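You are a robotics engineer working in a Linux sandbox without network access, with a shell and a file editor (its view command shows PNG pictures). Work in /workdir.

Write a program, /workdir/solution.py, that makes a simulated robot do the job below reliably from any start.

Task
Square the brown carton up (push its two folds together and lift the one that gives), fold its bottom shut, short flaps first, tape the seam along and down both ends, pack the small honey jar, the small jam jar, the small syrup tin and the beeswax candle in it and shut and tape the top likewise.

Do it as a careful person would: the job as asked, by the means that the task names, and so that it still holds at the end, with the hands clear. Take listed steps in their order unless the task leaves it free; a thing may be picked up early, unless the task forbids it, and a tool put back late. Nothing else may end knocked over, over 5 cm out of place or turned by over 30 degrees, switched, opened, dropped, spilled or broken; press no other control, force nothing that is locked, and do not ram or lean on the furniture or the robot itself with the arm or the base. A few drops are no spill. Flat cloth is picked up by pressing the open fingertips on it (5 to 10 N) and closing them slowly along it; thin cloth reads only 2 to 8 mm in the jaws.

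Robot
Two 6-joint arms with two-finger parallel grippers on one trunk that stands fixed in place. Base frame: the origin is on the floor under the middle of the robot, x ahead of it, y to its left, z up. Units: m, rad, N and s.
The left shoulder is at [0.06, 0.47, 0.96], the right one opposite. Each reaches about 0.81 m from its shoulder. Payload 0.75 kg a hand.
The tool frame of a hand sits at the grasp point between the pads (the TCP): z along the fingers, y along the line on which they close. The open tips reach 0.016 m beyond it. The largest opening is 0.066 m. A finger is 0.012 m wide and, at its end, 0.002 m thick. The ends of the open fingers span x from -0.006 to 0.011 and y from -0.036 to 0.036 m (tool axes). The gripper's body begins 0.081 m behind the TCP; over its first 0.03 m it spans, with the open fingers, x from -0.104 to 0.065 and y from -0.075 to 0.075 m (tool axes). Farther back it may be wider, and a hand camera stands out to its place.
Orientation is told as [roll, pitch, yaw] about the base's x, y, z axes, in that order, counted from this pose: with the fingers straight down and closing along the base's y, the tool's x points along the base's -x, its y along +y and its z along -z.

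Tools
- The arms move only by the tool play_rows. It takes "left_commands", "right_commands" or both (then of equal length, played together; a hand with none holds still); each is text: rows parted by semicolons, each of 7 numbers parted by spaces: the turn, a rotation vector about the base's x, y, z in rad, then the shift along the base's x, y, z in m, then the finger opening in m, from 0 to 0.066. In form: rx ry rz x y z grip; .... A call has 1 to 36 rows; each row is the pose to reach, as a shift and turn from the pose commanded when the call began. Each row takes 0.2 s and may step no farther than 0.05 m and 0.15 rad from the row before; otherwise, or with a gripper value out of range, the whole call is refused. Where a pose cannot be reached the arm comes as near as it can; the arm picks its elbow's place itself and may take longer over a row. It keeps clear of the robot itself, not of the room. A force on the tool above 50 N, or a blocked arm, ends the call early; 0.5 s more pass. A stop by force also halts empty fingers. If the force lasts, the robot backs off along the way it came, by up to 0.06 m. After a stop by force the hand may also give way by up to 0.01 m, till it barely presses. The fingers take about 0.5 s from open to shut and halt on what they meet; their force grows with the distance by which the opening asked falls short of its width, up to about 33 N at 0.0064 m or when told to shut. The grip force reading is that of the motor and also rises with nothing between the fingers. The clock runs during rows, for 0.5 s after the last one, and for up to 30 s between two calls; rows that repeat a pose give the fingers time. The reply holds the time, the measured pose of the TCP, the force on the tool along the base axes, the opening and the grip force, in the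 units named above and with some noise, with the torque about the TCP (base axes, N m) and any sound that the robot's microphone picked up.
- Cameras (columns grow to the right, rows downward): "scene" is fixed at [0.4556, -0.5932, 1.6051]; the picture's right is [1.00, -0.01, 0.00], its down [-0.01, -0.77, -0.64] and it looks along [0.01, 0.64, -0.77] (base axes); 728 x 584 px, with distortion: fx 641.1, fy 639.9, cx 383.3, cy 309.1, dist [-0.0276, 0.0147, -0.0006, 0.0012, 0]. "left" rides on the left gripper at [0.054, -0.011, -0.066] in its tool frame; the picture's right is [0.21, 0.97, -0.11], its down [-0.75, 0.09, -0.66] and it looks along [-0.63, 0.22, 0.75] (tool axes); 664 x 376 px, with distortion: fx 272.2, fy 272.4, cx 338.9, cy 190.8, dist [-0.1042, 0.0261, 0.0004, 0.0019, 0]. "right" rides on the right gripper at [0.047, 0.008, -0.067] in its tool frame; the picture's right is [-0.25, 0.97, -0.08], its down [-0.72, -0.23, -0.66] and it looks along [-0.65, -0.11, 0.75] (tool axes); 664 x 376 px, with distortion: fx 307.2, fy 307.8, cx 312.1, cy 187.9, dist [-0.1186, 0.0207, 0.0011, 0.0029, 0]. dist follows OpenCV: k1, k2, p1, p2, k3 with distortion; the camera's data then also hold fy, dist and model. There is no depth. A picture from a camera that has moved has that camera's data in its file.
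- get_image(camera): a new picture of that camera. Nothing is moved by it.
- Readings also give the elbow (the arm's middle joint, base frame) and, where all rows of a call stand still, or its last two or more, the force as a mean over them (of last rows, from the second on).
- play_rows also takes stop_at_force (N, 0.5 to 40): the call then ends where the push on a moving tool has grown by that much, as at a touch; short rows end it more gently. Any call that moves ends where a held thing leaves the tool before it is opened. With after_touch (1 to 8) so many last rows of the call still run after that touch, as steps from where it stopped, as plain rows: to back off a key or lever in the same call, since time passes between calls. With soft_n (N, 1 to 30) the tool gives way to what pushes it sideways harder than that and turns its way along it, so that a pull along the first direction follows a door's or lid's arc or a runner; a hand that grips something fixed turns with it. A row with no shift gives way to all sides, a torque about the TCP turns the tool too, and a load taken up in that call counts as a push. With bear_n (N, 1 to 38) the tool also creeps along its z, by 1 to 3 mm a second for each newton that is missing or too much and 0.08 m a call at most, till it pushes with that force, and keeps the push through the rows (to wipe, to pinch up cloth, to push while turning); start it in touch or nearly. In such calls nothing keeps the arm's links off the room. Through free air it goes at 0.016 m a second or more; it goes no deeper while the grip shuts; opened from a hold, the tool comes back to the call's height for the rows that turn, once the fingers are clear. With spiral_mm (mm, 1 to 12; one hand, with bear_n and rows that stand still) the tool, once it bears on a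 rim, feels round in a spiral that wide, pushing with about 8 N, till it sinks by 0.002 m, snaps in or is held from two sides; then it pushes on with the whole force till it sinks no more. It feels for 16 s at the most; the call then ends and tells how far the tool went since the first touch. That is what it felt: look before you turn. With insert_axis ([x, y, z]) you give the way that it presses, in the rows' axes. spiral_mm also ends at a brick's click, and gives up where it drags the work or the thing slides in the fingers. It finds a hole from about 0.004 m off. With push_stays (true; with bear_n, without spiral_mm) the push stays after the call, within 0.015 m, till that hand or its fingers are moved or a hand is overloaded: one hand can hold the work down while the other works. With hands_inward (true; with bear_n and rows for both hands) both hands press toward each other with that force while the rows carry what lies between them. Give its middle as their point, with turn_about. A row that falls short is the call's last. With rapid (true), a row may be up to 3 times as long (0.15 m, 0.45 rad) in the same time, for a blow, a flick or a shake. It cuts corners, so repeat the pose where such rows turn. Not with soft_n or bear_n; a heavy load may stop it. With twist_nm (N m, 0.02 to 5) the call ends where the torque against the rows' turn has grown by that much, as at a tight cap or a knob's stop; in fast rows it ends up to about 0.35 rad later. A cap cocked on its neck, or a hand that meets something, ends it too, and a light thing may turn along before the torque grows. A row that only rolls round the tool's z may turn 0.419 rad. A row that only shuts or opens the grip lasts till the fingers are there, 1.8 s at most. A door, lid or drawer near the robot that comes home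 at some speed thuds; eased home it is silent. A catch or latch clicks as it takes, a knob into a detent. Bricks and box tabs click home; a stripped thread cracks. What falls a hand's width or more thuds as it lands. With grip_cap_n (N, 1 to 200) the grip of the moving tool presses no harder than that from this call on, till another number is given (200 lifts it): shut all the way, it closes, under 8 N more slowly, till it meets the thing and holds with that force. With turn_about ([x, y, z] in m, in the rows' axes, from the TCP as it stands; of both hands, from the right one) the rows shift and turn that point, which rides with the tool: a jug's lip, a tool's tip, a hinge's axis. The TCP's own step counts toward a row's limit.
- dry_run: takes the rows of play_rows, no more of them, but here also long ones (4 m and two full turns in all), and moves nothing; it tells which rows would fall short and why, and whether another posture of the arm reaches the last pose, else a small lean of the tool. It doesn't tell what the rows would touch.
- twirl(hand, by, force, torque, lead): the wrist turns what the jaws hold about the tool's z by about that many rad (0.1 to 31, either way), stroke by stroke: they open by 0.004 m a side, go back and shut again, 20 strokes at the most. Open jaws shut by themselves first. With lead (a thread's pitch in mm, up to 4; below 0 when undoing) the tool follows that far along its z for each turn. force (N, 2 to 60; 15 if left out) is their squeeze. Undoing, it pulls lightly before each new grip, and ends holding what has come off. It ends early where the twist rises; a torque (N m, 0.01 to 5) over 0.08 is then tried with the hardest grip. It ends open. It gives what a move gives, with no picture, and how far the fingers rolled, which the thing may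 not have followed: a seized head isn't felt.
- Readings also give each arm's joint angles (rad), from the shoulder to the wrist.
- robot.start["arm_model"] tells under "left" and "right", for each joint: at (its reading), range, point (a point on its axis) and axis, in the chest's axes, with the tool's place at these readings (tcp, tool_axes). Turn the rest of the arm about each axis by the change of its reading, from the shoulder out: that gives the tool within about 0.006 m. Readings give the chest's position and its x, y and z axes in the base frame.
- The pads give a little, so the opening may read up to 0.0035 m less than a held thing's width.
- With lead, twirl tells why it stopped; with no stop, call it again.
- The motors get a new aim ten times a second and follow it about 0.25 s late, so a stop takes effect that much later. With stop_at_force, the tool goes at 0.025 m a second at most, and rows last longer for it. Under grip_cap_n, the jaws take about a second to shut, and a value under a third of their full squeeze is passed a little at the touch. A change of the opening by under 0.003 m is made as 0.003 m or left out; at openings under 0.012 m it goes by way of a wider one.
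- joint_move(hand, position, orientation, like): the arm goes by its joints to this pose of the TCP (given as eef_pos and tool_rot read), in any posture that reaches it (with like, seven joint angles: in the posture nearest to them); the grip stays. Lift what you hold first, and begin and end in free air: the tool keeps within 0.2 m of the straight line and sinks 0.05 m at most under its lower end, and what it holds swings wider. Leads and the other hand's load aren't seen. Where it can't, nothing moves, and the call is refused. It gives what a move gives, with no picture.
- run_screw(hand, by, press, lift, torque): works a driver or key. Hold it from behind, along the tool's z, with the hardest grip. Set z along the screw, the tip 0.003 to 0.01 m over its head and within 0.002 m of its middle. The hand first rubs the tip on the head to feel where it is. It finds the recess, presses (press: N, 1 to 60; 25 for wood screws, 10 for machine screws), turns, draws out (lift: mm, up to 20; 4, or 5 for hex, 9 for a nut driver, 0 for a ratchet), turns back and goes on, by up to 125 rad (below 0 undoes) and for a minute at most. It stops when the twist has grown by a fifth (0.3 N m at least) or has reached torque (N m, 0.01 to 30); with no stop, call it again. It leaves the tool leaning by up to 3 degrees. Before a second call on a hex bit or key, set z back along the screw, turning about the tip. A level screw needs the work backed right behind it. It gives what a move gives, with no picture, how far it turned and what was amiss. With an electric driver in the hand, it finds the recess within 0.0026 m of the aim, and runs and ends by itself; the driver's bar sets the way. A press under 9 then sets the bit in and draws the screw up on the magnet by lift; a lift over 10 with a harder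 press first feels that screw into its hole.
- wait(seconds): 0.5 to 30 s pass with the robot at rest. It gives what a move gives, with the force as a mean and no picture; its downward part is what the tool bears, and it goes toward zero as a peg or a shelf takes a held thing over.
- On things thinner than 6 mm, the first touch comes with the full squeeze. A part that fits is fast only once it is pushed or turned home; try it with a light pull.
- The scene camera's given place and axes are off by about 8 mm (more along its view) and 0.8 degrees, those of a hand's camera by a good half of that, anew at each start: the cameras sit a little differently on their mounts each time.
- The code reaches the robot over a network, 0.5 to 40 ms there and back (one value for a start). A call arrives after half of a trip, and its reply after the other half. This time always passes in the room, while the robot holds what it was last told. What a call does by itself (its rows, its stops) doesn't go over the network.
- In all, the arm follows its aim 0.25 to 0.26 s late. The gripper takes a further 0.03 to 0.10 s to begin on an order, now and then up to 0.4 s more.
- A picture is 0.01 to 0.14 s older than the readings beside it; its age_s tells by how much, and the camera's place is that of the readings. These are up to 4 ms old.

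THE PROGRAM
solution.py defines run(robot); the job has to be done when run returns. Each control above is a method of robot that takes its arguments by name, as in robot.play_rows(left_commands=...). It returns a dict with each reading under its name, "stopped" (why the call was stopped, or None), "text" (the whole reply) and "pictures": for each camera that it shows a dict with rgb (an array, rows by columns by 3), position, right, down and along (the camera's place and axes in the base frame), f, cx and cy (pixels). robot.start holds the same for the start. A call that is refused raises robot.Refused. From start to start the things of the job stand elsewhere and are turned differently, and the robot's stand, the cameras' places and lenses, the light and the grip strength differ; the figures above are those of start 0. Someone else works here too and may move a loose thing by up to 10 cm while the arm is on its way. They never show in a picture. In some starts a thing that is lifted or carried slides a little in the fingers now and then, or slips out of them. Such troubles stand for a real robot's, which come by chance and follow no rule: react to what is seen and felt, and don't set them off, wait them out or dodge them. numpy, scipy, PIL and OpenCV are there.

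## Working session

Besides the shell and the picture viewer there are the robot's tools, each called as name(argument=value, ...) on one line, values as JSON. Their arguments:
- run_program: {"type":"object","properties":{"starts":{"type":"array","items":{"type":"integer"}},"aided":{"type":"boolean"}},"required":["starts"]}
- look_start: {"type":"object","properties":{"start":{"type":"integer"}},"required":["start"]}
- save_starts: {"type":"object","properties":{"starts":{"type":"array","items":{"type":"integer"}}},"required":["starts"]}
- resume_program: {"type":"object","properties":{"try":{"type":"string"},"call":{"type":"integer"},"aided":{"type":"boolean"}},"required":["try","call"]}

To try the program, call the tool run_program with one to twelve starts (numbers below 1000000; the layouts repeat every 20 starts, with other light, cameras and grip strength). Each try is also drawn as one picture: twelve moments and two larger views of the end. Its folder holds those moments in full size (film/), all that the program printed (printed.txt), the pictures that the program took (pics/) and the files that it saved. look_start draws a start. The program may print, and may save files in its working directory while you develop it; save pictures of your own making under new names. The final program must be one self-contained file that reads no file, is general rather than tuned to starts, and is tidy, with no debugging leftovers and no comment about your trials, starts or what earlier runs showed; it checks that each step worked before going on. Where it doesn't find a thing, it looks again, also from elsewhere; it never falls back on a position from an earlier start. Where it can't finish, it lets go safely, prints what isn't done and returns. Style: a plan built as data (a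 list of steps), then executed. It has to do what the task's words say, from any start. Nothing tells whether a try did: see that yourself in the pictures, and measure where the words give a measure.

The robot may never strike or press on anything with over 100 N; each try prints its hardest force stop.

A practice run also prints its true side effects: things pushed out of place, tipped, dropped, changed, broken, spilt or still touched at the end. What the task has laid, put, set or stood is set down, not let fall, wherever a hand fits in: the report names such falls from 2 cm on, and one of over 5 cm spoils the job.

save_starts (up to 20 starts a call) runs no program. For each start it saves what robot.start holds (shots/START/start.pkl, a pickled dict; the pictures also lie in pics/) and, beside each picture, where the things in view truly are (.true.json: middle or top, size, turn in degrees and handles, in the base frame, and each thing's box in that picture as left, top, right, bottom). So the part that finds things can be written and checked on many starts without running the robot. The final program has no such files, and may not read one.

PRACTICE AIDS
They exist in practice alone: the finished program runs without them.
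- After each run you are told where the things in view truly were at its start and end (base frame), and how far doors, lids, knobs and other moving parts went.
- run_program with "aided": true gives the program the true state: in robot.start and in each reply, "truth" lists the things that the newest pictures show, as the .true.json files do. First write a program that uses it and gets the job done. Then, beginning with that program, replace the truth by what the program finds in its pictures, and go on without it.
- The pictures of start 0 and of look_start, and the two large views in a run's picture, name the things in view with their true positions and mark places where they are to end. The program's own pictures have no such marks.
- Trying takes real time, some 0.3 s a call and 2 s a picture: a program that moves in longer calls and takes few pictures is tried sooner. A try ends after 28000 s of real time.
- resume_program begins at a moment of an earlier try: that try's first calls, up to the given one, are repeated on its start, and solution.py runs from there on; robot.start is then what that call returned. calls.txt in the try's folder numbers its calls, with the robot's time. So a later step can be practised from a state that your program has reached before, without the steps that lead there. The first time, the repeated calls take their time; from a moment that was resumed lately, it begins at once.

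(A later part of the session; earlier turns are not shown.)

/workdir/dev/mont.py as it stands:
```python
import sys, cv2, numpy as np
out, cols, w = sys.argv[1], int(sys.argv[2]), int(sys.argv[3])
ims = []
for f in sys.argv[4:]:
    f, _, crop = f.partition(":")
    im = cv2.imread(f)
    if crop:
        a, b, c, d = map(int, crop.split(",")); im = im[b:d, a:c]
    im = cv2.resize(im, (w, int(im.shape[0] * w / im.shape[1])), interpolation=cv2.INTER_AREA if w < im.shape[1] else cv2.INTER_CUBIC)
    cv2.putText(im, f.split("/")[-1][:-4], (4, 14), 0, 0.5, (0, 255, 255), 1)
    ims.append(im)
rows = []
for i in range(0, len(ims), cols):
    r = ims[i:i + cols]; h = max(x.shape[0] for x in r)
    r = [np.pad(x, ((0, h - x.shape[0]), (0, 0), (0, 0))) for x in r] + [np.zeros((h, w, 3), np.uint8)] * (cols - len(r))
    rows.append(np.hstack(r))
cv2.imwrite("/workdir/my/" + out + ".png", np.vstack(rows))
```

run_program(starts=[1020,1021,1022,1023,1024,1025,1026,1027,1028,1029])

```text
start 1020: the program ran to its end; ended at 1088 s after 547 calls; force stops 0; side effects: none; picture: runs/176_start1020/film.png
truly, at the start (base frame, m): brown carton middle [0.456, 0.081, 0.743], turned -80.0 degrees; small honey jar middle [0.403, 0.283, 0.775], turned 103.0 degrees; brown carton inside top [0.412, 0.074, 0.829], turned -80.0 degrees; small jam jar middle [0.425, -0.256, 0.772], turned 124.0 degrees; small syrup tin middle [0.517, 0.371, 0.776], turned 4.0 degrees; beeswax candle middle [0.571, -0.24, 0.769], turned -100.0 degrees; brown carton back bottom flap middle [0.392, -0.102, 0.753], turned to 0.0 degrees (shut 90.0, open 0.0); brown carton back wall middle [0.485, -0.086, 0.753], turned to 178.0 degrees (shut 90.0, open 0.0); brown carton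 front bottom flap middle [0.364, 0.065, 0.743], turned to 0.0 degrees (shut 90.0, open 0.0); brown carton left bottom flap middle [0.362, 0.101, 0.75], turned to 0.0 degrees (shut 90.0, open 0.0); brown carton back top flap middle [0.577, -0.071, 0.753], turned to 0.0 degrees (shut 90.0, open 0.0); brown carton left wall middle [0.451, 0.116, 0.75], turned to 2.0 degrees (shut 90.0, open 0.0); brown carton left top flap middle [0.539, 0.131, 0.75], turned to 0.0 degrees (shut 90.0, open 0.0); brown carton front top flap middle [0.549, 0.097, 0.743], turned to 0.0 degrees (shut 90.0, open 0.0)
truly, at the end (base frame, m): brown carton middle [0.476, -0.004, 0.793], turned -47.0 degrees; brown carton back wall middle [0.348, -0.122, 0.793], turned to 90.2 degrees (shut 90.0, open 0.0); brown carton back top flap middle [0.38, -0.093, 0.844], turned to 90.2 degrees (shut 90.0, open 0.0); brown carton right top flap middle [0.465, -0.121, 0.84], turned to 90.0 degrees (shut 90.0, open 0.0); brown carton right wall middle [0.494, -0.153, 0.793], turned to 89.8 degrees (shut 90.0, open 0.0)
truly, parts that move: brown carton back bottom flap turns from 90 (shut) to 0 (open) degrees: 0 at the start, -1 to 90.3 on the way, 90 at the end; brown carton back wall turns from 90 (shut) to 0 (open) degrees: 178 at the start, 77.8 to 178 on the way, 90.2 at the end; brown carton front bottom flap turns from 90 (shut) to 0 (open) degrees: 0 at the start, -0.3 to 90.3 on the way, 90 at the end; brown carton left bottom flap turns from 90 (shut) to 0 (open) degrees: 0 at the start, 0 to 149 on the way, 89.7 at the end; brown carton back top flap turns from 90 (shut) to 0 (open) degrees: 0 at the start, -10.6 to 90.3 on the way, 90.2 at the end; brown carton left wall turns from 90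 (shut) to 0 (open) degrees: 2 at the start, 2 to 102.2 on the way, 89.8 at the end; brown carton left top flap turns from 90 (shut) to 0 (open) degrees: 0 at the start, 0 to 150.2 on the way, 90 at the end; brown carton front top flap turns from 90 (shut) to 0 (open) degrees: 0 at the start, -11.8 to 90.3 on the way, 90.3 at the end
Could not square the carton up: the move was stopped in row 7 (left hand): the held thing left the tool; the commanded pose is now the measured one
The job is done.

start 1021: the program ran to its end; ended at 1004 s after 489 calls; force stops 0; side effects: none; picture: runs/176_start1021/film.png
truly, at the start (base frame, m): brown carton middle [0.487, 0.015, 0.733], turned -91.0 degrees; small honey jar middle [0.301, -0.303, 0.765], turned -161.0 degrees; brown carton inside top [0.443, 0.015, 0.819], turned -91.0 degrees; small jam jar middle [0.469, 0.222, 0.762], turned 89.0 degrees; small syrup tin middle [0.363, 0.241, 0.766], turned 18.0 degrees; beeswax candle middle [0.487, -0.315, 0.76], turned 67.0 degrees; brown carton left bottom flap middle [0.398, 0.051, 0.74], turned to 0.0 degrees (shut 90.0, open 0.0); brown carton back bottom flap middle [0.391, -0.154, 0.742], turned to 0.0 degrees (shut 90.0, open 0.0); brown carton left wall middle [0.488, 0.05, 0.74], turned to 2.0 degrees (shut 90.0, open 0.0); brown carton front bottom flap middle [0.394, 0.016, 0.733], turned to 0.0 degrees (shut 90.0, open 0.0); brown carton back wall middle [0.485, -0.155, 0.742], turned to 178.0 degrees (shut 90.0, open 0.0); brown carton back top flap middle [0.579, -0.156, 0.742], turned to 0.0 degrees (shut 90.0, open 0.0); brown carton left top flap middle [0.578, 0.049, 0.74], turned to 0.0 degrees (shut 90.0, open 0.0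); brown carton front top flap middle [0.581, 0.013, 0.733], turned to 0.0 degrees (shut 90.0, open 0.0); red tape gun middle [0.509, -0.492, 0.76], turned -28.0 degrees; carton leaflet middle [0.748, 0.006, 0.864], turned -97.0 degrees
truly, at the end (base frame, m): brown carton middle [0.464, -0.007, 0.783], turned -48.0 degrees; red tape gun middle [0.505, -0.489, 0.76], turned -30.0 degrees; brown carton back wall middle [0.337, -0.125, 0.783], turned to 90.7 degrees (shut 90.0, open 0.0); brown carton back top flap middle [0.369, -0.096, 0.834], turned to 90.2 degrees (shut 90.0, open 0.0); brown carton right top flap middle [0.453, -0.124, 0.83], turned to 90.0 degrees (shut 90.0, open 0.0); brown carton right wall middle [0.482, -0.156, 0.783], turned to 89.3 degrees (shut 90.0, open 0.0)
truly, parts that move: brown carton left bottom flap turns from 90 (shut) to 0 (open) degrees: 0 at the start, 0 to 148.4 on the way, 89.7 at the end; brown carton back bottom flap turns from 90 (shut) to 0 (open) degrees: 0 at the start, -1.1 to 90.3 on the way, 90 at the end; brown carton left wall turns from 90 (shut) to 0 (open) degrees: 2 at the start, 2 to 93.5 on the way, 89.3 at the end; brown carton front bottom flap turns from 90 (shut) to 0 (open) degrees: 0 at the start, 0 to 90.3 on the way, 90 at the end; brown carton back wall turns from 90 (shut) to 0 (open) degrees: 178 at the start, 86.5 to 178 on the way, 90.7 at the end; brown carton back top flap turns from 90 (shut) to 0 (open) degrees: 0 at the start, -10.7 to 90.3 on the way, 90.2 at the end; brown carton left top flap turns from 90 (shut) to 0 (open) degrees: 0 at the start, 0 to 149.3 on the way, 90 at the end; brown carton front top flap turns from 90 (shut) to 0 (open) degrees: 0 at the start, -12.8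 to 90.3 on the way, 90.3 at the end
The job is done.

start 1022: the program ran to its end; ended at 977 s after 478 calls; force stops 0; side effects: none; picture: runs/176_start1022/film.png
truly, at the start (base frame, m): brown carton middle [0.409, 0.028, 0.732], turned -103.0 degrees; small honey jar middle [0.534, 0.169, 0.765], turned -66.0 degrees; brown carton inside top [0.365, 0.038, 0.819], turned -103.0 degrees; small jam jar middle [0.449, -0.395, 0.762], turned 15.0 degrees; small syrup tin middle [0.36, 0.229, 0.766], turned 24.0 degrees; beeswax candle middle [0.287, -0.338, 0.759], turned -17.0 degrees; brown carton back wall middle [0.37, -0.137, 0.742], turned to 178.0 degrees (shut 90.0, open 0.0); brown carton back top flap middle [0.461, -0.159, 0.742], turned to 0.0 degrees (shut 90.0, open 0.0); brown carton back bottom flap middle [0.279, -0.116, 0.742], turned to 0.0 degrees (shut 90.0, open 0.0); brown carton left bottom flap middle [0.329, 0.083, 0.739], turned to 0.0 degrees (shut 90.0, open 0.0); brown carton front bottom flap middle [0.317, 0.05, 0.732], turned to 0.0 degrees (shut 90.0, open 0.0); brown carton front top flap middle [0.5, 0.007, 0.732], turned to 0.0 degrees (shut 90.0, open 0.0); brown carton left wall middle [0.417, 0.062, 0.739], turned to 2.0 degrees (shut 90.0, open 0.0); carton leaflet middle [0.69, -0.249, 0.863], turned -95.0 degrees; brown carton left top flap middle [0.504, 0.042, 0.739], turned to 0.0 degrees (shut 90.0, open 0.0); red tape gun middle [0.369, -0.524, 0.76], turned -56.0 degrees
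truly, at the end (base frame, m): brown carton middle [0.432, -0.018, 0.783], turned -49.0 degrees; red tape gun middle [0.365, -0.523, 0.76], turned -55.0 degrees; brown carton right top flap middle [0.418, -0.136, 0.83], turned to 90.0 degrees (shut 90.0, open 0.0); brown carton back top flap middle [0.335, -0.105, 0.834], turned to 90.2 degrees (shut 90.0, open 0.0); brown carton back wall middle [0.302, -0.133, 0.783], turned to 91.1 degrees (shut 90.0, open 0.0); brown carton right wall middle [0.447, -0.168, 0.783], turned to 88.9 degrees (shut 90.0, open 0.0)
truly, parts that move: brown carton back wall turns from 90 (shut) to 0 (open) degrees: 178 at the start, 84 to 178 on the way, 91.1 at the end; brown carton back top flap turns from 90 (shut) to 0 (open) degrees: 0 at the start, -11.3 to 90.3 on the way, 90.2 at the end; brown carton back bottom flap turns from 90 (shut) to 0 (open) degrees: 0 at the start, -1.1 to 90.3 on the way, 90 at the end; brown carton left bottom flap turns from 90 (shut) to 0 (open) degrees: 0 at the start, 0 to 145.6 on the way, 89.7 at the end; brown carton front bottom flap turns from 90 (shut) to 0 (open) degrees: 0 at the start, 0 to 90.3 on the way, 90 at the end; brown carton front top flap turns from 90 (shut) to 0 (open) degrees: 0 at the start, -12.8 to 90.3 on the way, 90.3 at the end; brown carton left wall turns from 90 (shut) to 0 (open) degrees: 2 at the start, 2 to 96 on the way, 88.9 at the end; brown carton left top flap turns from 90 (shut) to 0 (open) degrees: 0 at the start, 0 to 148.8 on the way, 90 at the end
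The job is done.

start 1023: the program ran to its end; ended at 1071 s after 520 calls; force stops 0; side effects: none; picture: runs/176_start1023/film.png
truly, at the start (base frame, m): brown carton middle [0.443, 0.155, 0.739], turned -91.0 degrees; small honey jar middle [0.548, -0.183, 0.772], turned 129.0 degrees; brown carton inside top [0.398, 0.155, 0.826], turned -91.0 degrees; small jam jar middle [0.333, 0.387, 0.769], turned -74.0 degrees; small syrup tin middle [0.559, 0.342, 0.773], turned 150.0 degrees; beeswax candle middle [0.485, -0.194, 0.767], turned 71.0 degrees; brown carton back bottom flap middle [0.346, -0.014, 0.749], turned to 0.0 degrees (shut 90.0, open 0.0); brown carton right bottom flap middle [0.35, -0.049, 0.742], turned to -0.0 degrees (shut 90.0, open 0.0); brown carton back wall middle [0.44, -0.015, 0.749], turned to 178.0 degrees (shut 90.0, open 0.0); brown carton left wall middle [0.443, 0.19, 0.746], turned to 2.0 degrees (shut 90.0, open 0.0); brown carton left bottom flap middle [0.354, 0.191, 0.746], turned to 0.0 degrees (shut 90.0, open 0.0); brown carton back top flap middle [0.534, -0.017, 0.749], turned to 0.0 degrees (shut 90.0, open 0.0); brown carton left top flap middle [0.533, 0.188, 0.746], turned to 0.0 degrees (shut 90.0, open 0.0); brown carton front bottom flap middle [0.349, 0.156, 0.739], turned to 0.0 degrees (shut 90.0, open 0.0); brown carton front top flap middle [0.537, 0.153, 0.739], turned to 0.0 degrees (shut 90.0, open 0.0); red tape gun middle [0.58, -0.313, 0.767], turned 22.0 degrees
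truly, at the end (base frame, m): brown carton middle [0.464, -0.009, 0.79], turned -46.0 degrees; brown carton back wall middle [0.341, -0.132, 0.79], turned to 91.5 degrees (shut 90.0, open 0.0); brown carton back top flap middle [0.373, -0.102, 0.84], turned to 90.2 degrees (shut 90.0, open 0.0); brown carton right top flap middle [0.456, -0.128, 0.837], turned to 90.0 degrees (shut 90.0, open 0.0); brown carton right wall middle [0.487, -0.159, 0.79], turned to 88.5 degrees (shut 90.0, open 0.0); red tape gun middle [0.576, -0.309, 0.767], turned 28.0 degrees
truly, parts that move: brown carton back bottom flap turns from 90 (shut) to 0 (open) degrees: 0 at the start, -1.4 to 90.3 on the way, 90 at the end; brown carton right bottom flap turns from 90 (shut) to 0 (open) degrees: -0 at the start, -0 to 95.8 on the way, 89.7 at the end; brown carton back wall turns from 90 (shut) to 0 (open) degrees: 178 at the start, 83.6 to 178 on the way, 91.5 at the end; brown carton left wall turns from 90 (shut) to 0 (open) degrees: 2 at the start, 2 to 96.4 on the way, 88.5 at the end; brown carton left bottom flap turns from 90 (shut) to 0 (open) degrees: 0 at the start, 0 to 135.1 on the way, 89.7 at the end; brown carton back top flap turns from 90 (shut) to 0 (open) degrees: 0 at the start, -13 to 90.3 on the way, 90.2 at the end; brown carton left top flap turns from 90 (shut) to 0 (open) degrees: 0 at the start, 0 to 148.7 on the way, 90 at the end; brown carton front bottom flap turns from 90 (shut) to 0 (open) degrees: 0 at the start, -0.5 to 90.3 on the way, 90 at the end
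Could not fold the bottom's first short flap: the left flap stands at 53 degrees
The job is done.

start 1024: the program ran to its end; ended at 1039 s after 501 calls; force stops 0; side effects: none; picture: runs/176_start1024/film.png
truly, at the start (base frame, m): brown carton middle [0.47, 0.139, 0.745], turned -92.0 degrees; small honey jar middle [0.519, -0.234, 0.778], turned -9.0 degrees; brown carton inside top [0.426, 0.141, 0.832], turned -92.0 degrees; small jam jar middle [0.287, 0.295, 0.775], turned -81.0 degrees; small syrup tin middle [0.471, 0.38, 0.779], turned 126.0 degrees; beeswax candle middle [0.35, -0.257, 0.773], turned 48.0 degrees; brown carton back bottom flap middle [0.37, -0.027, 0.755], turned to 0.0 degrees (shut 90.0, open 0.0); brown carton back wall middle [0.464, -0.031, 0.755], turned to 178.0 degrees (shut 90.0, open 0.0); brown carton front bottom flap middle [0.376, 0.143, 0.745], turned to 0.0 degrees (shut 90.0, open 0.0); brown carton back top flap middle [0.557, -0.034, 0.755], turned to 0.0 degrees (shut 90.0, open 0.0); brown carton left bottom flap middle [0.382, 0.178, 0.752], turned to 0.0 degrees (shut 90.0, open 0.0); brown carton left wall middle [0.472, 0.174, 0.752], turned to 2.0 degrees (shut 90.0, open 0.0); brown carton front top flap middle [0.564, 0.135, 0.745], turned to 0.0 degrees (shut 90.0, open 0.0); brown carton left top flap middle [0.561, 0.171, 0.752], turned to 0.0 degrees (shut 90.0, open 0.0); red tape gun middle [0.482, -0.413, 0.773], turned 15.0 degrees
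truly, at the end (base frame, m): brown carton middle [0.469, -0.01, 0.796], turned -47.0 degrees; red tape gun middle [0.479, -0.408, 0.773], turned 21.0 degrees; brown carton back wall middle [0.344, -0.131, 0.796], turned to 91.5 degrees (shut 90.0, open 0.0); brown carton back top flap middle [0.376, -0.102, 0.847], turned to 90.2 degrees (shut 90.0, open 0.0); brown carton right top flap middle [0.459, -0.129, 0.843], turned to 90.0 degrees (shut 90.0, open 0.0); brown carton right wall middle [0.489, -0.16, 0.796], turned to 88.5 degrees (shut 90.0, open 0.0)
truly, parts that move: brown carton back bottom flap turns from 90 (shut) to 0 (open) degrees: 0 at the start, -1.7 to 90.3 on the way, 90 at the end; brown carton back wall turns from 90 (shut) to 0 (open) degrees: 178 at the start, 84.4 to 178 on the way, 91.5 at the end; brown carton front bottom flap turns from 90 (shut) to 0 (open) degrees: 0 at the start, -0.8 to 90.3 on the way, 90 at the end; brown carton back top flap turns from 90 (shut) to 0 (open) degrees: 0 at the start, -11.8 to 90.3 on the way, 90.2 at the end; brown carton left bottom flap turns from 90 (shut) to 0 (open) degrees: 0 at the start, 0 to 135.5 on the way, 89.7 at the end; brown carton left wall turns from 90 (shut) to 0 (open) degrees: 2 at the start, 2 to 95.6 on the way, 88.5 at the end; brown carton front top flap turns from 90 (shut) to 0 (open) degrees: 0 at the start, -12.7 to 90.3 on the way, 90.3 at the end; brown carton left top flap turns from 90 (shut) to 0 (open) degrees: 0 at the start, -0.1 to 149.1 on the way, 90 at the end
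The job is done.

start 1025: the program ran to its end; ended at 1013 s after 516 calls; force stops 0; side effects: none; picture: runs/176_start1025/film.png
truly, at the start (base frame, m): brown carton middle [0.454, -0.031, 0.742], turned -104.0 degrees; small honey jar middle [0.495, -0.432, 0.774], turned 9.0 degrees; brown carton inside top [0.411, -0.02, 0.829], turned -104.0 degrees; small jam jar middle [0.394, 0.175, 0.771], turned 138.0 degrees; small syrup tin middle [0.572, 0.195, 0.776], turned -62.0 degrees; beeswax candle middle [0.269, -0.387, 0.77], turned 114.0 degrees; brown carton back bottom flap middle [0.321, -0.173, 0.752], turned to 0.0 degrees (shut 90.0, open 0.0); brown carton back wall middle [0.412, -0.196, 0.752], turned to 178.0 degrees (shut 90.0, open 0.0); brown carton back top flap middle [0.503, -0.219, 0.752], turned to 0.0 degrees (shut 90.0, open 0.0); brown carton left bottom flap middle [0.375, 0.025, 0.749], turned to 0.0 degrees (shut 90.0, open 0.0); brown carton front bottom flap middle [0.363, -0.008, 0.742], turned to 0.0 degrees (shut 90.0, open 0.0); brown carton left wall middle [0.463, 0.003, 0.749], turned to 2.0 degrees (shut 90.0, open 0.0); brown carton front top flap middle [0.545, -0.054, 0.742], turned to 0.0 degrees (shut 90.0, open 0.0); brown carton left top flap middle [0.55, -0.019, 0.749], turned to 0.0 degrees (shut 90.0, open 0.0)
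truly, at the end (base frame, m): brown carton middle [0.455, -0.012, 0.792], turned -48.0 degrees; red tape gun middle [0.389, -0.534, 0.769], turned -35.0 degrees; brown carton back wall middle [0.33, -0.132, 0.792], turned to 91.9 degrees (shut 90.0, open 0.0); brown carton back top flap middle [0.362, -0.103, 0.843], turned to 90.2 degrees (shut 90.0, open 0.0)
truly, parts that move: brown carton back bottom flap turns from 90 (shut) to 0 (open) degrees: 0 at the start, -1.2 to 90.3 on the way, 90 at the end; brown carton back wall turns from 90 (shut) to 0 (open) degrees: 178 at the start, 83.5 to 178 on the way, 91.9 at the end; brown carton back top flap turns from 90 (shut) to 0 (open) degrees: 0 at the start, -10.7 to 90.3 on the way, 90.2 at the end; brown carton left bottom flap turns from 90 (shut) to 0 (open) degrees: 0 at the start, 0 to 137.8 on the way, 89.7 at the end; brown carton front bottom flap turns from 90 (shut) to 0 (open) degrees: 0 at the start, -0.6 to 90.3 on the way, 90 at the end; brown carton left wall turns from 90 (shut) to 0 (open) degrees: 2 at the start, 2 to 96.5 on the way, 88.1 at the end; brown carton front top flap turns from 90 (shut) to 0 (open) degrees: 0 at the start, -10.9 to 90.3 on the way, 90.3 at the end; brown carton left top flap turns from 90 (shut) to 0 (open) degrees: 0 at the start, -0.1 to 149.1 on the way, 90 at the end
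Could not square the carton up: the move was stopped in row 6 (left hand): the held thing left the tool; the commanded pose is now the measured one
The job is done.

start 1026: the program ran to its end; ended at 1045 s after 515 calls; force stops 0; side effects: none; picture: runs/176_start1026/film.png
truly, at the start (base frame, m): brown carton middle [0.445, 0.125, 0.74], turned -86.0 degrees; small honey jar middle [0.679, -0.189, 0.773], turned 143.0 degrees; brown carton inside top [0.4, 0.122, 0.827], turned -86.0 degrees; small jam jar middle [0.532, -0.221, 0.77], turned 24.0 degrees; small syrup tin middle [0.412, 0.323, 0.774], turned 88.0 degrees; beeswax candle middle [0.334, 0.426, 0.768], turned -19.0 degrees; brown carton back bottom flap middle [0.363, -0.051, 0.75], turned to 0.0 degrees (shut 90.0, open 0.0); brown carton right bottom flap middle [0.369, -0.086, 0.743], turned to -0.0 degrees (shut 90.0, open 0.0); brown carton left bottom flap middle [0.352, 0.153, 0.747], turned to 0.0 degrees (shut 90.0, open 0.0); brown carton left wall middle [0.442, 0.16, 0.747], turned to 2.0 degrees (shut 90.0, open 0.0); brown carton back wall middle [0.457, -0.045, 0.75], turned to 178.0 degrees (shut 90.0, open 0.0); brown carton front bottom flap middle [0.351, 0.118, 0.74], turned to 0.0 degrees (shut 90.0, open 0.0); brown carton right wall middle [0.459, -0.08, 0.743], turned to 2.0 degrees (shut 90.0, open 0.0); brown carton left top flap middle [0.532, 0.166, 0.747], turned to 0.0 degrees (shut 90.0, open 0.0); brown carton front top flap middle [0.538, 0.131, 0.74], turned to 0.0 degrees (shut 90.0, open 0.0); brown carton back top flap middle [0.55, -0.038, 0.75], turned to 0.0 degrees (shut 90.0, open 0.0)
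truly, at the end (base frame, m): brown carton middle [0.469, -0.004, 0.791], turned -47.0 degrees; brown carton back wall middle [0.342, -0.123, 0.791], turned to 90.0 degrees (shut 90.0, open 0.0); brown carton back top flap middle [0.373, -0.094, 0.841], turned to 90.2 degrees (shut 90.0, open 0.0); brown carton right top flap middle [0.459, -0.121, 0.838], turned to 90.0 degrees (shut 90.0, open 0.0); brown carton right wall middle [0.489, -0.153, 0.791], turned to 90.0 degrees (shut 90.0, open 0.0); red tape gun middle [0.589, -0.349, 0.768], turned -23.0 degrees
truly, parts that move: brown carton back bottom flap turns from 90 (shut) to 0 (open) degrees: 0 at the start, -2.5 to 90.3 on the way, 90 at the end; brown carton right bottom flap turns from 90 (shut) to 0 (open) degrees: -0 at the start, -0 to 100.5 on the way, 89.7 at the end; brown carton left bottom flap turns from 90 (shut) to 0 (open) degrees: 0 at the start, 0 to 148.7 on the way, 89.7 at the end; brown carton left wall turns from 90 (shut) to 0 (open) degrees: 2 at the start, 2 to 98.9 on the way, 90 at the end; brown carton back wall turns from 90 (shut) to 0 (open) degrees: 178 at the start, 81.1 to 178 on the way, 90 at the end; brown carton front bottom flap turns from 90 (shut) to 0 (open) degrees: 0 at the start, -0.7 to 90.3 on the way, 90 at the end; brown carton right wall turns from 90 (shut) to 0 (open) degrees: 2 at the start, 2 to 98.9 on the way, 90 at the end; brown carton left top flap turns from 90 (shut) to 0 (open) degrees: 0 at the start, 0 to 149.6 on the way, 90 at the end
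Could not pack the syrup tin: the move was stopped in row 4 (left hand): the held thing left the tool; the commanded pose is now the measured one
The job is done.

start 1027: the program ran to its end; ended at 1083 s after 560 calls; force stops 0; side effects: none; picture: runs/176_start1027/film.png
truly, at the start (base frame, m): brown carton middle [0.435, 0.008, 0.743], turned -102.0 degrees; small honey jar middle [0.351, 0.247, 0.775], turned -174.0 degrees; brown carton inside top [0.392, 0.017, 0.829], turned -102.0 degrees; small jam jar middle [0.483, 0.26, 0.772], turned 170.0 degrees; small syrup tin middle [0.303, -0.389, 0.776], turned 125.0 degrees; beeswax candle middle [0.565, -0.293, 0.77], turned 32.0 degrees; brown carton left bottom flap middle [0.354, 0.061, 0.75], turned to 0.0 degrees (shut 90.0, open 0.0); brown carton back bottom flap middle [0.308, -0.139, 0.752], turned to 0.0 degrees (shut 90.0, open 0.0); brown carton right bottom flap middle [0.305, -0.174, 0.746], turned to -0.0 degrees (shut 90.0, open 0.0); brown carton back wall middle [0.4, -0.158, 0.752], turned to 178.0 degrees (shut 90.0, open 0.0); brown carton front bottom flap middle [0.343, 0.027, 0.743], turned to 0.0 degrees (shut 90.0, open 0.0); brown carton right wall middle [0.393, -0.193, 0.746], turned to 2.0 degrees (shut 90.0, open 0.0); brown carton left wall middle [0.442, 0.042, 0.75], turned to 2.0 degrees (shut 90.0, open 0.0); brown carton back top flap middle [0.492, -0.178, 0.752], turned to 0.0 degrees (shut 90.0, open 0.0); brown carton right top flap middle [0.481, -0.211, 0.746], turned to -0.0 degrees (shut 90.0, open 0.0); brown carton left top flap middle [0.53, 0.024, 0.75], turned to 0.0 degrees (shut 90.0, open 0.0)
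truly, at the end (base frame, m): brown carton middle [0.475, -0.003, 0.793], turned -47.0 degrees; red tape gun middle [0.515, -0.476, 0.77], turned -63.0 degrees; brown carton back wall middle [0.354, -0.127, 0.793], turned to 92.3 degrees (shut 90.0, open 0.0); brown carton back top flap middle [0.385, -0.097, 0.844], turned to 90.2 degrees (shut 90.0, open 0.0); brown carton right top flap middle [0.468, -0.123, 0.84], turned to 90.0 degrees (shut 90.0, open 0.0); brown carton right wall middle [0.499, -0.153, 0.793], turned to 87.7 degrees (shut 90.0, open 0.0)
truly, parts that move: brown carton left bottom flap turns from 90 (shut) to 0 (open) degrees: 0 at the start, 0 to 142.6 on the way, 89.7 at the end; brown carton back bottom flap turns from 90 (shut) to 0 (open) degrees: 0 at the start, -1.3 to 90.3 on the way, 90 at the end; brown carton right bottom flap turns from 90 (shut) to 0 (open) degrees: -0 at the start, -0 to 100.5 on the way, 89.7 at the end; brown carton back wall turns from 90 (shut) to 0 (open) degrees: 178 at the start, 82.5 to 178 on the way, 92.3 at the end; brown carton front bottom flap turns from 90 (shut) to 0 (open) degrees: 0 at the start, -0.3 to 90.3 on the way, 90 at the end; brown carton right wall turns from 90 (shut) to 0 (open) degrees: 2 at the start, 2 to 97.5 on the way, 87.7 at the end; brown carton left wall turns from 90 (shut) to 0 (open) degrees: 2 at the start, 2 to 97.5 on the way, 87.7 at the end; brown carton back top flap turns from 90 (shut) to 0 (open) degrees: 0 at the start, -11 to 90.3 on the way, 90.2 at the end
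Could not pack the jam jar: the move was stopped in row 17 (left hand): the held thing left the tool; the commanded pose is now the measured one
Could not pack the candle: something is under the candle
Could not tape the top: the move was stopped in row 6 (right hand): the held thing left the tool; the commanded pose is now the measured one
The job is done.

start 1028: the program ran to its end; ended at 1022 s after 480 calls; force stops 0; side effects: none; picture: runs/176_start1028/film.png
truly, at the start (base frame, m): brown carton middle [0.453, 0.035, 0.733], turned -101.0 degrees; small honey jar middle [0.37, -0.324, 0.765], turned -25.0 degrees; brown carton inside top [0.41, 0.044, 0.82], turned -101.0 degrees; small jam jar middle [0.614, 0.293, 0.762], turned -13.0 degrees; small syrup tin middle [0.603, 0.22, 0.767], turned 33.0 degrees; beeswax candle middle [0.602, -0.31, 0.76], turned -23.0 degrees; brown carton back wall middle [0.422, -0.131, 0.743], turned to 178.0 degrees (shut 90.0, open 0.0); brown carton back bottom flap middle [0.329, -0.114, 0.743], turned to 0.0 degrees (shut 90.0, open 0.0); brown carton back top flap middle [0.514, -0.149, 0.743], turned to 0.0 degrees (shut 90.0, open 0.0); brown carton front bottom flap middle [0.361, 0.053, 0.733], turned to 0.0 degrees (shut 90.0, open 0.0); red tape gun middle [0.451, -0.45, 0.76], turned 31.0 degrees; brown carton left wall middle [0.46, 0.07, 0.74], turned to 2.0 degrees (shut 90.0, open 0.0); brown carton front top flap middle [0.546, 0.018, 0.733], turned to 0.0 degrees (shut 90.0, open 0.0); brown carton left bottom flap middle [0.372, 0.087, 0.74], turned to 0.0 degrees (shut 90.0, open 0.0); brown carton left top flap middle [0.548, 0.053, 0.74], turned to 0.0 degrees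 (shut 90.0, open 0.0)
truly, at the end (base frame, m): brown carton middle [0.466, -0.006, 0.784], turned -46.0 degrees; red tape gun middle [0.448, -0.447, 0.76], turned 32.0 degrees; brown carton back wall middle [0.342, -0.128, 0.784], turned to 91.0 degrees (shut 90.0, open 0.0); brown carton back top flap middle [0.373, -0.098, 0.834], turned to 90.2 degrees (shut 90.0, open 0.0); brown carton right top flap middle [0.458, -0.124, 0.83], turned to 90.0 degrees (shut 90.0, open 0.0); brown carton right wall middle [0.488, -0.155, 0.784], turned to 89.0 degrees (shut 90.0, open 0.0)
truly, parts that move: brown carton back wall turns from 90 (shut) to 0 (open) degrees: 178 at the start, 80.3 to 178 on the way, 91 at the end; brown carton back bottom flap turns from 90 (shut) to 0 (open) degrees: 0 at the start, -1.1 to 90.3 on the way, 90 at the end; brown carton back top flap turns from 90 (shut) to 0 (open) degrees: 0 at the start, -11.8 to 90.3 on the way, 90.2 at the end; brown carton front bottom flap turns from 90 (shut) to 0 (open) degrees: 0 at the start, 0 to 90.3 on the way, 90 at the end; brown carton left wall turns from 90 (shut) to 0 (open) degrees: 2 at the start, 2 to 99.7 on the way, 89 at the end; brown carton front top flap turns from 90 (shut) to 0 (open) degrees: 0 at the start, -9.4 to 90.3 on the way, 90.3 at the end; brown carton left bottom flap turns from 90 (shut) to 0 (open) degrees: 0 at the start, 0 to 148.6 on the way, 89.7 at the end; brown carton left top flap turns from 90 (shut) to 0 (open) degrees: 0 at the start, 0 to 148.7 on the way, 90 at the end
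The job is done.

start 1029: the program ran to its end; ended at 999 s after 486 calls; force stops 0; side effects: none; picture: runs/176_start1029/film.png
truly, at the start (base frame, m): brown carton middle [0.429, 0.01, 0.743], turned -112.0 degrees; small honey jar middle [0.387, 0.233, 0.775], turned -74.0 degrees; brown carton inside top [0.387, 0.027, 0.829], turned -112.0 degrees; small jam jar middle [0.466, 0.24, 0.772], turned -72.0 degrees; small syrup tin middle [0.367, -0.34, 0.776], turned -41.0 degrees; beeswax candle middle [0.488, -0.382, 0.771], turned 66.0 degrees; brown carton back wall middle [0.364, -0.147, 0.752], turned to 178.0 degrees (shut 90.0, open 0.0); brown carton back bottom flap middle [0.277, -0.111, 0.752], turned to 0.0 degrees (shut 90.0, open 0.0); brown carton left bottom flap middle [0.359, 0.077, 0.749], turned to 0.0 degrees (shut 90.0, open 0.0); brown carton back top flap middle [0.451, -0.183, 0.752], turned to 0.0 degrees (shut 90.0, open 0.0); brown carton front bottom flap middle [0.342, 0.046, 0.743], turned to 0.0 degrees (shut 90.0, open 0.0); brown carton left wall middle [0.442, 0.042, 0.749], turned to 2.0 degrees (shut 90.0, open 0.0); brown carton front top flap middle [0.515, -0.026, 0.743], turned to 0.0 degrees (shut 90.0, open 0.0); brown carton left top flap middle [0.525, 0.008, 0.749], turned to 0.0 degrees (shut 90.0, open 0.0); carton leaflet middle [0.723, -0.074, 0.873], turned -105.0 degrees
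truly, at the end (base frame, m): brown carton middle [0.421, -0.023, 0.793], turned -53.0 degrees; red tape gun middle [0.479, -0.532, 0.77], turned -55.0 degrees; brown carton right top flap middle [0.4, -0.141, 0.84], turned to 90.0 degrees (shut 90.0, open 0.0); brown carton back top flap middle [0.32, -0.106, 0.844], turned to 90.2 degrees (shut 90.0, open 0.0); brown carton right wall middle [0.427, -0.175, 0.793], turned to 88.2 degrees (shut 90.0, open 0.0); brown carton back wall middle [0.286, -0.132, 0.793], turned to 91.8 degrees (shut 90.0, open 0.0)
truly, parts that move: brown carton back wall turns from 90 (shut) to 0 (open) degrees: 178 at the start, 84 to 178 on the way, 91.8 at the end; brown carton back bottom flap turns from 90 (shut) to 0 (open) degrees: 0 at the start, -2 to 90.3 on the way, 90 at the end; brown carton left bottom flap turns from 90 (shut) to 0 (open) degrees: 0 at the start, 0 to 138.3 on the way, 89.7 at the end; brown carton back top flap turns from 90 (shut) to 0 (open) degrees: 0 at the start, -11 to 90.3 on the way, 90.2 at the end; brown carton front bottom flap turns from 90 (shut) to 0 (open) degrees: 0 at the start, -0.6 to 90.3 on the way, 90 at the end; brown carton left wall turns from 90 (shut) to 0 (open) degrees: 2 at the start, 2 to 96 on the way, 88.2 at the end; brown carton front top flap turns from 90 (shut) to 0 (open) degrees: 0 at the start, -11.3 to 90.3 on the way, 90.3 at the end; brown carton left top flap turns from 90 (shut) to 0 (open) degrees: 0 at the start, 0 to 148.5 on the way, 90 at the end
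The job is done.
```

```bash
cd /workdir; cmp solution.py dev/old/final_j.py && echo same; cd dev; python3 mont.py a 5 380 ../runs/176_start*/film/11_*; ls ../runs | tail -12
```

```text
same
174_start1014
175_start1014
176_start1020
176_start1021
176_start1022
176_start1023
176_start1024
176_start1025
176_start1026
176_start1027
176_start1028
176_start1029
```

View /workdir/my/a.png

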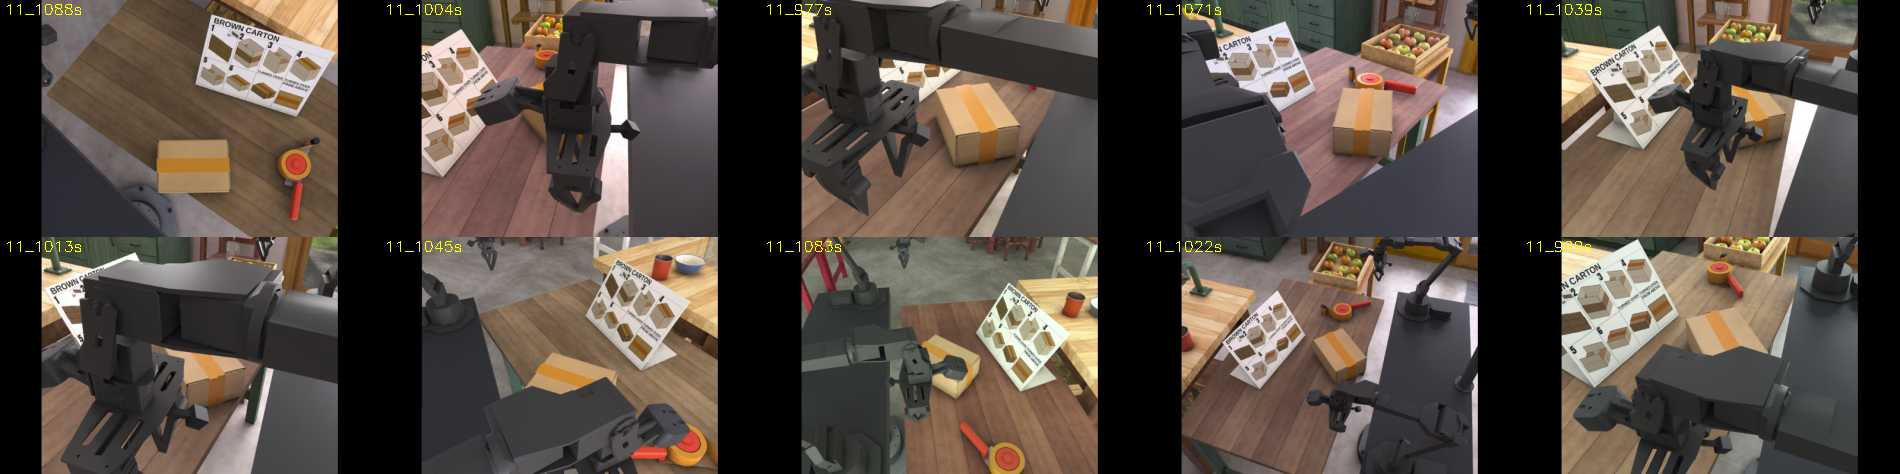

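```bash
cd /workdir/dev; ls ../runs/176_start1021; ls ../runs/176_start1021/pics | tail -8; F=""; for d in ../runs/176_start*; do F="$F $(ls $d/pics/*scene*.png | tail -1)"; done; python3 mont.py a 5 390 $F; cat ../runs/176_start1027/printed.txt | tail -40
```

```text
calls.txt
film
film.png
pics
printed.txt
solution.py
478_scene.json
478_scene.png
521_left.json
521_left.png
523_right.json
523_right.png
524_scene.json
524_scene.png
Could not pack the jam jar: the move was stopped in row 17 (left hand): the held thing left the tool; the commanded pose is now the measured one
Could not pack the candle: something is under the candle
Could not tape the top: the move was stopped in row 6 (right hand): the held thing left the tool; the commanded pose is now the measured one
The job is done.
```

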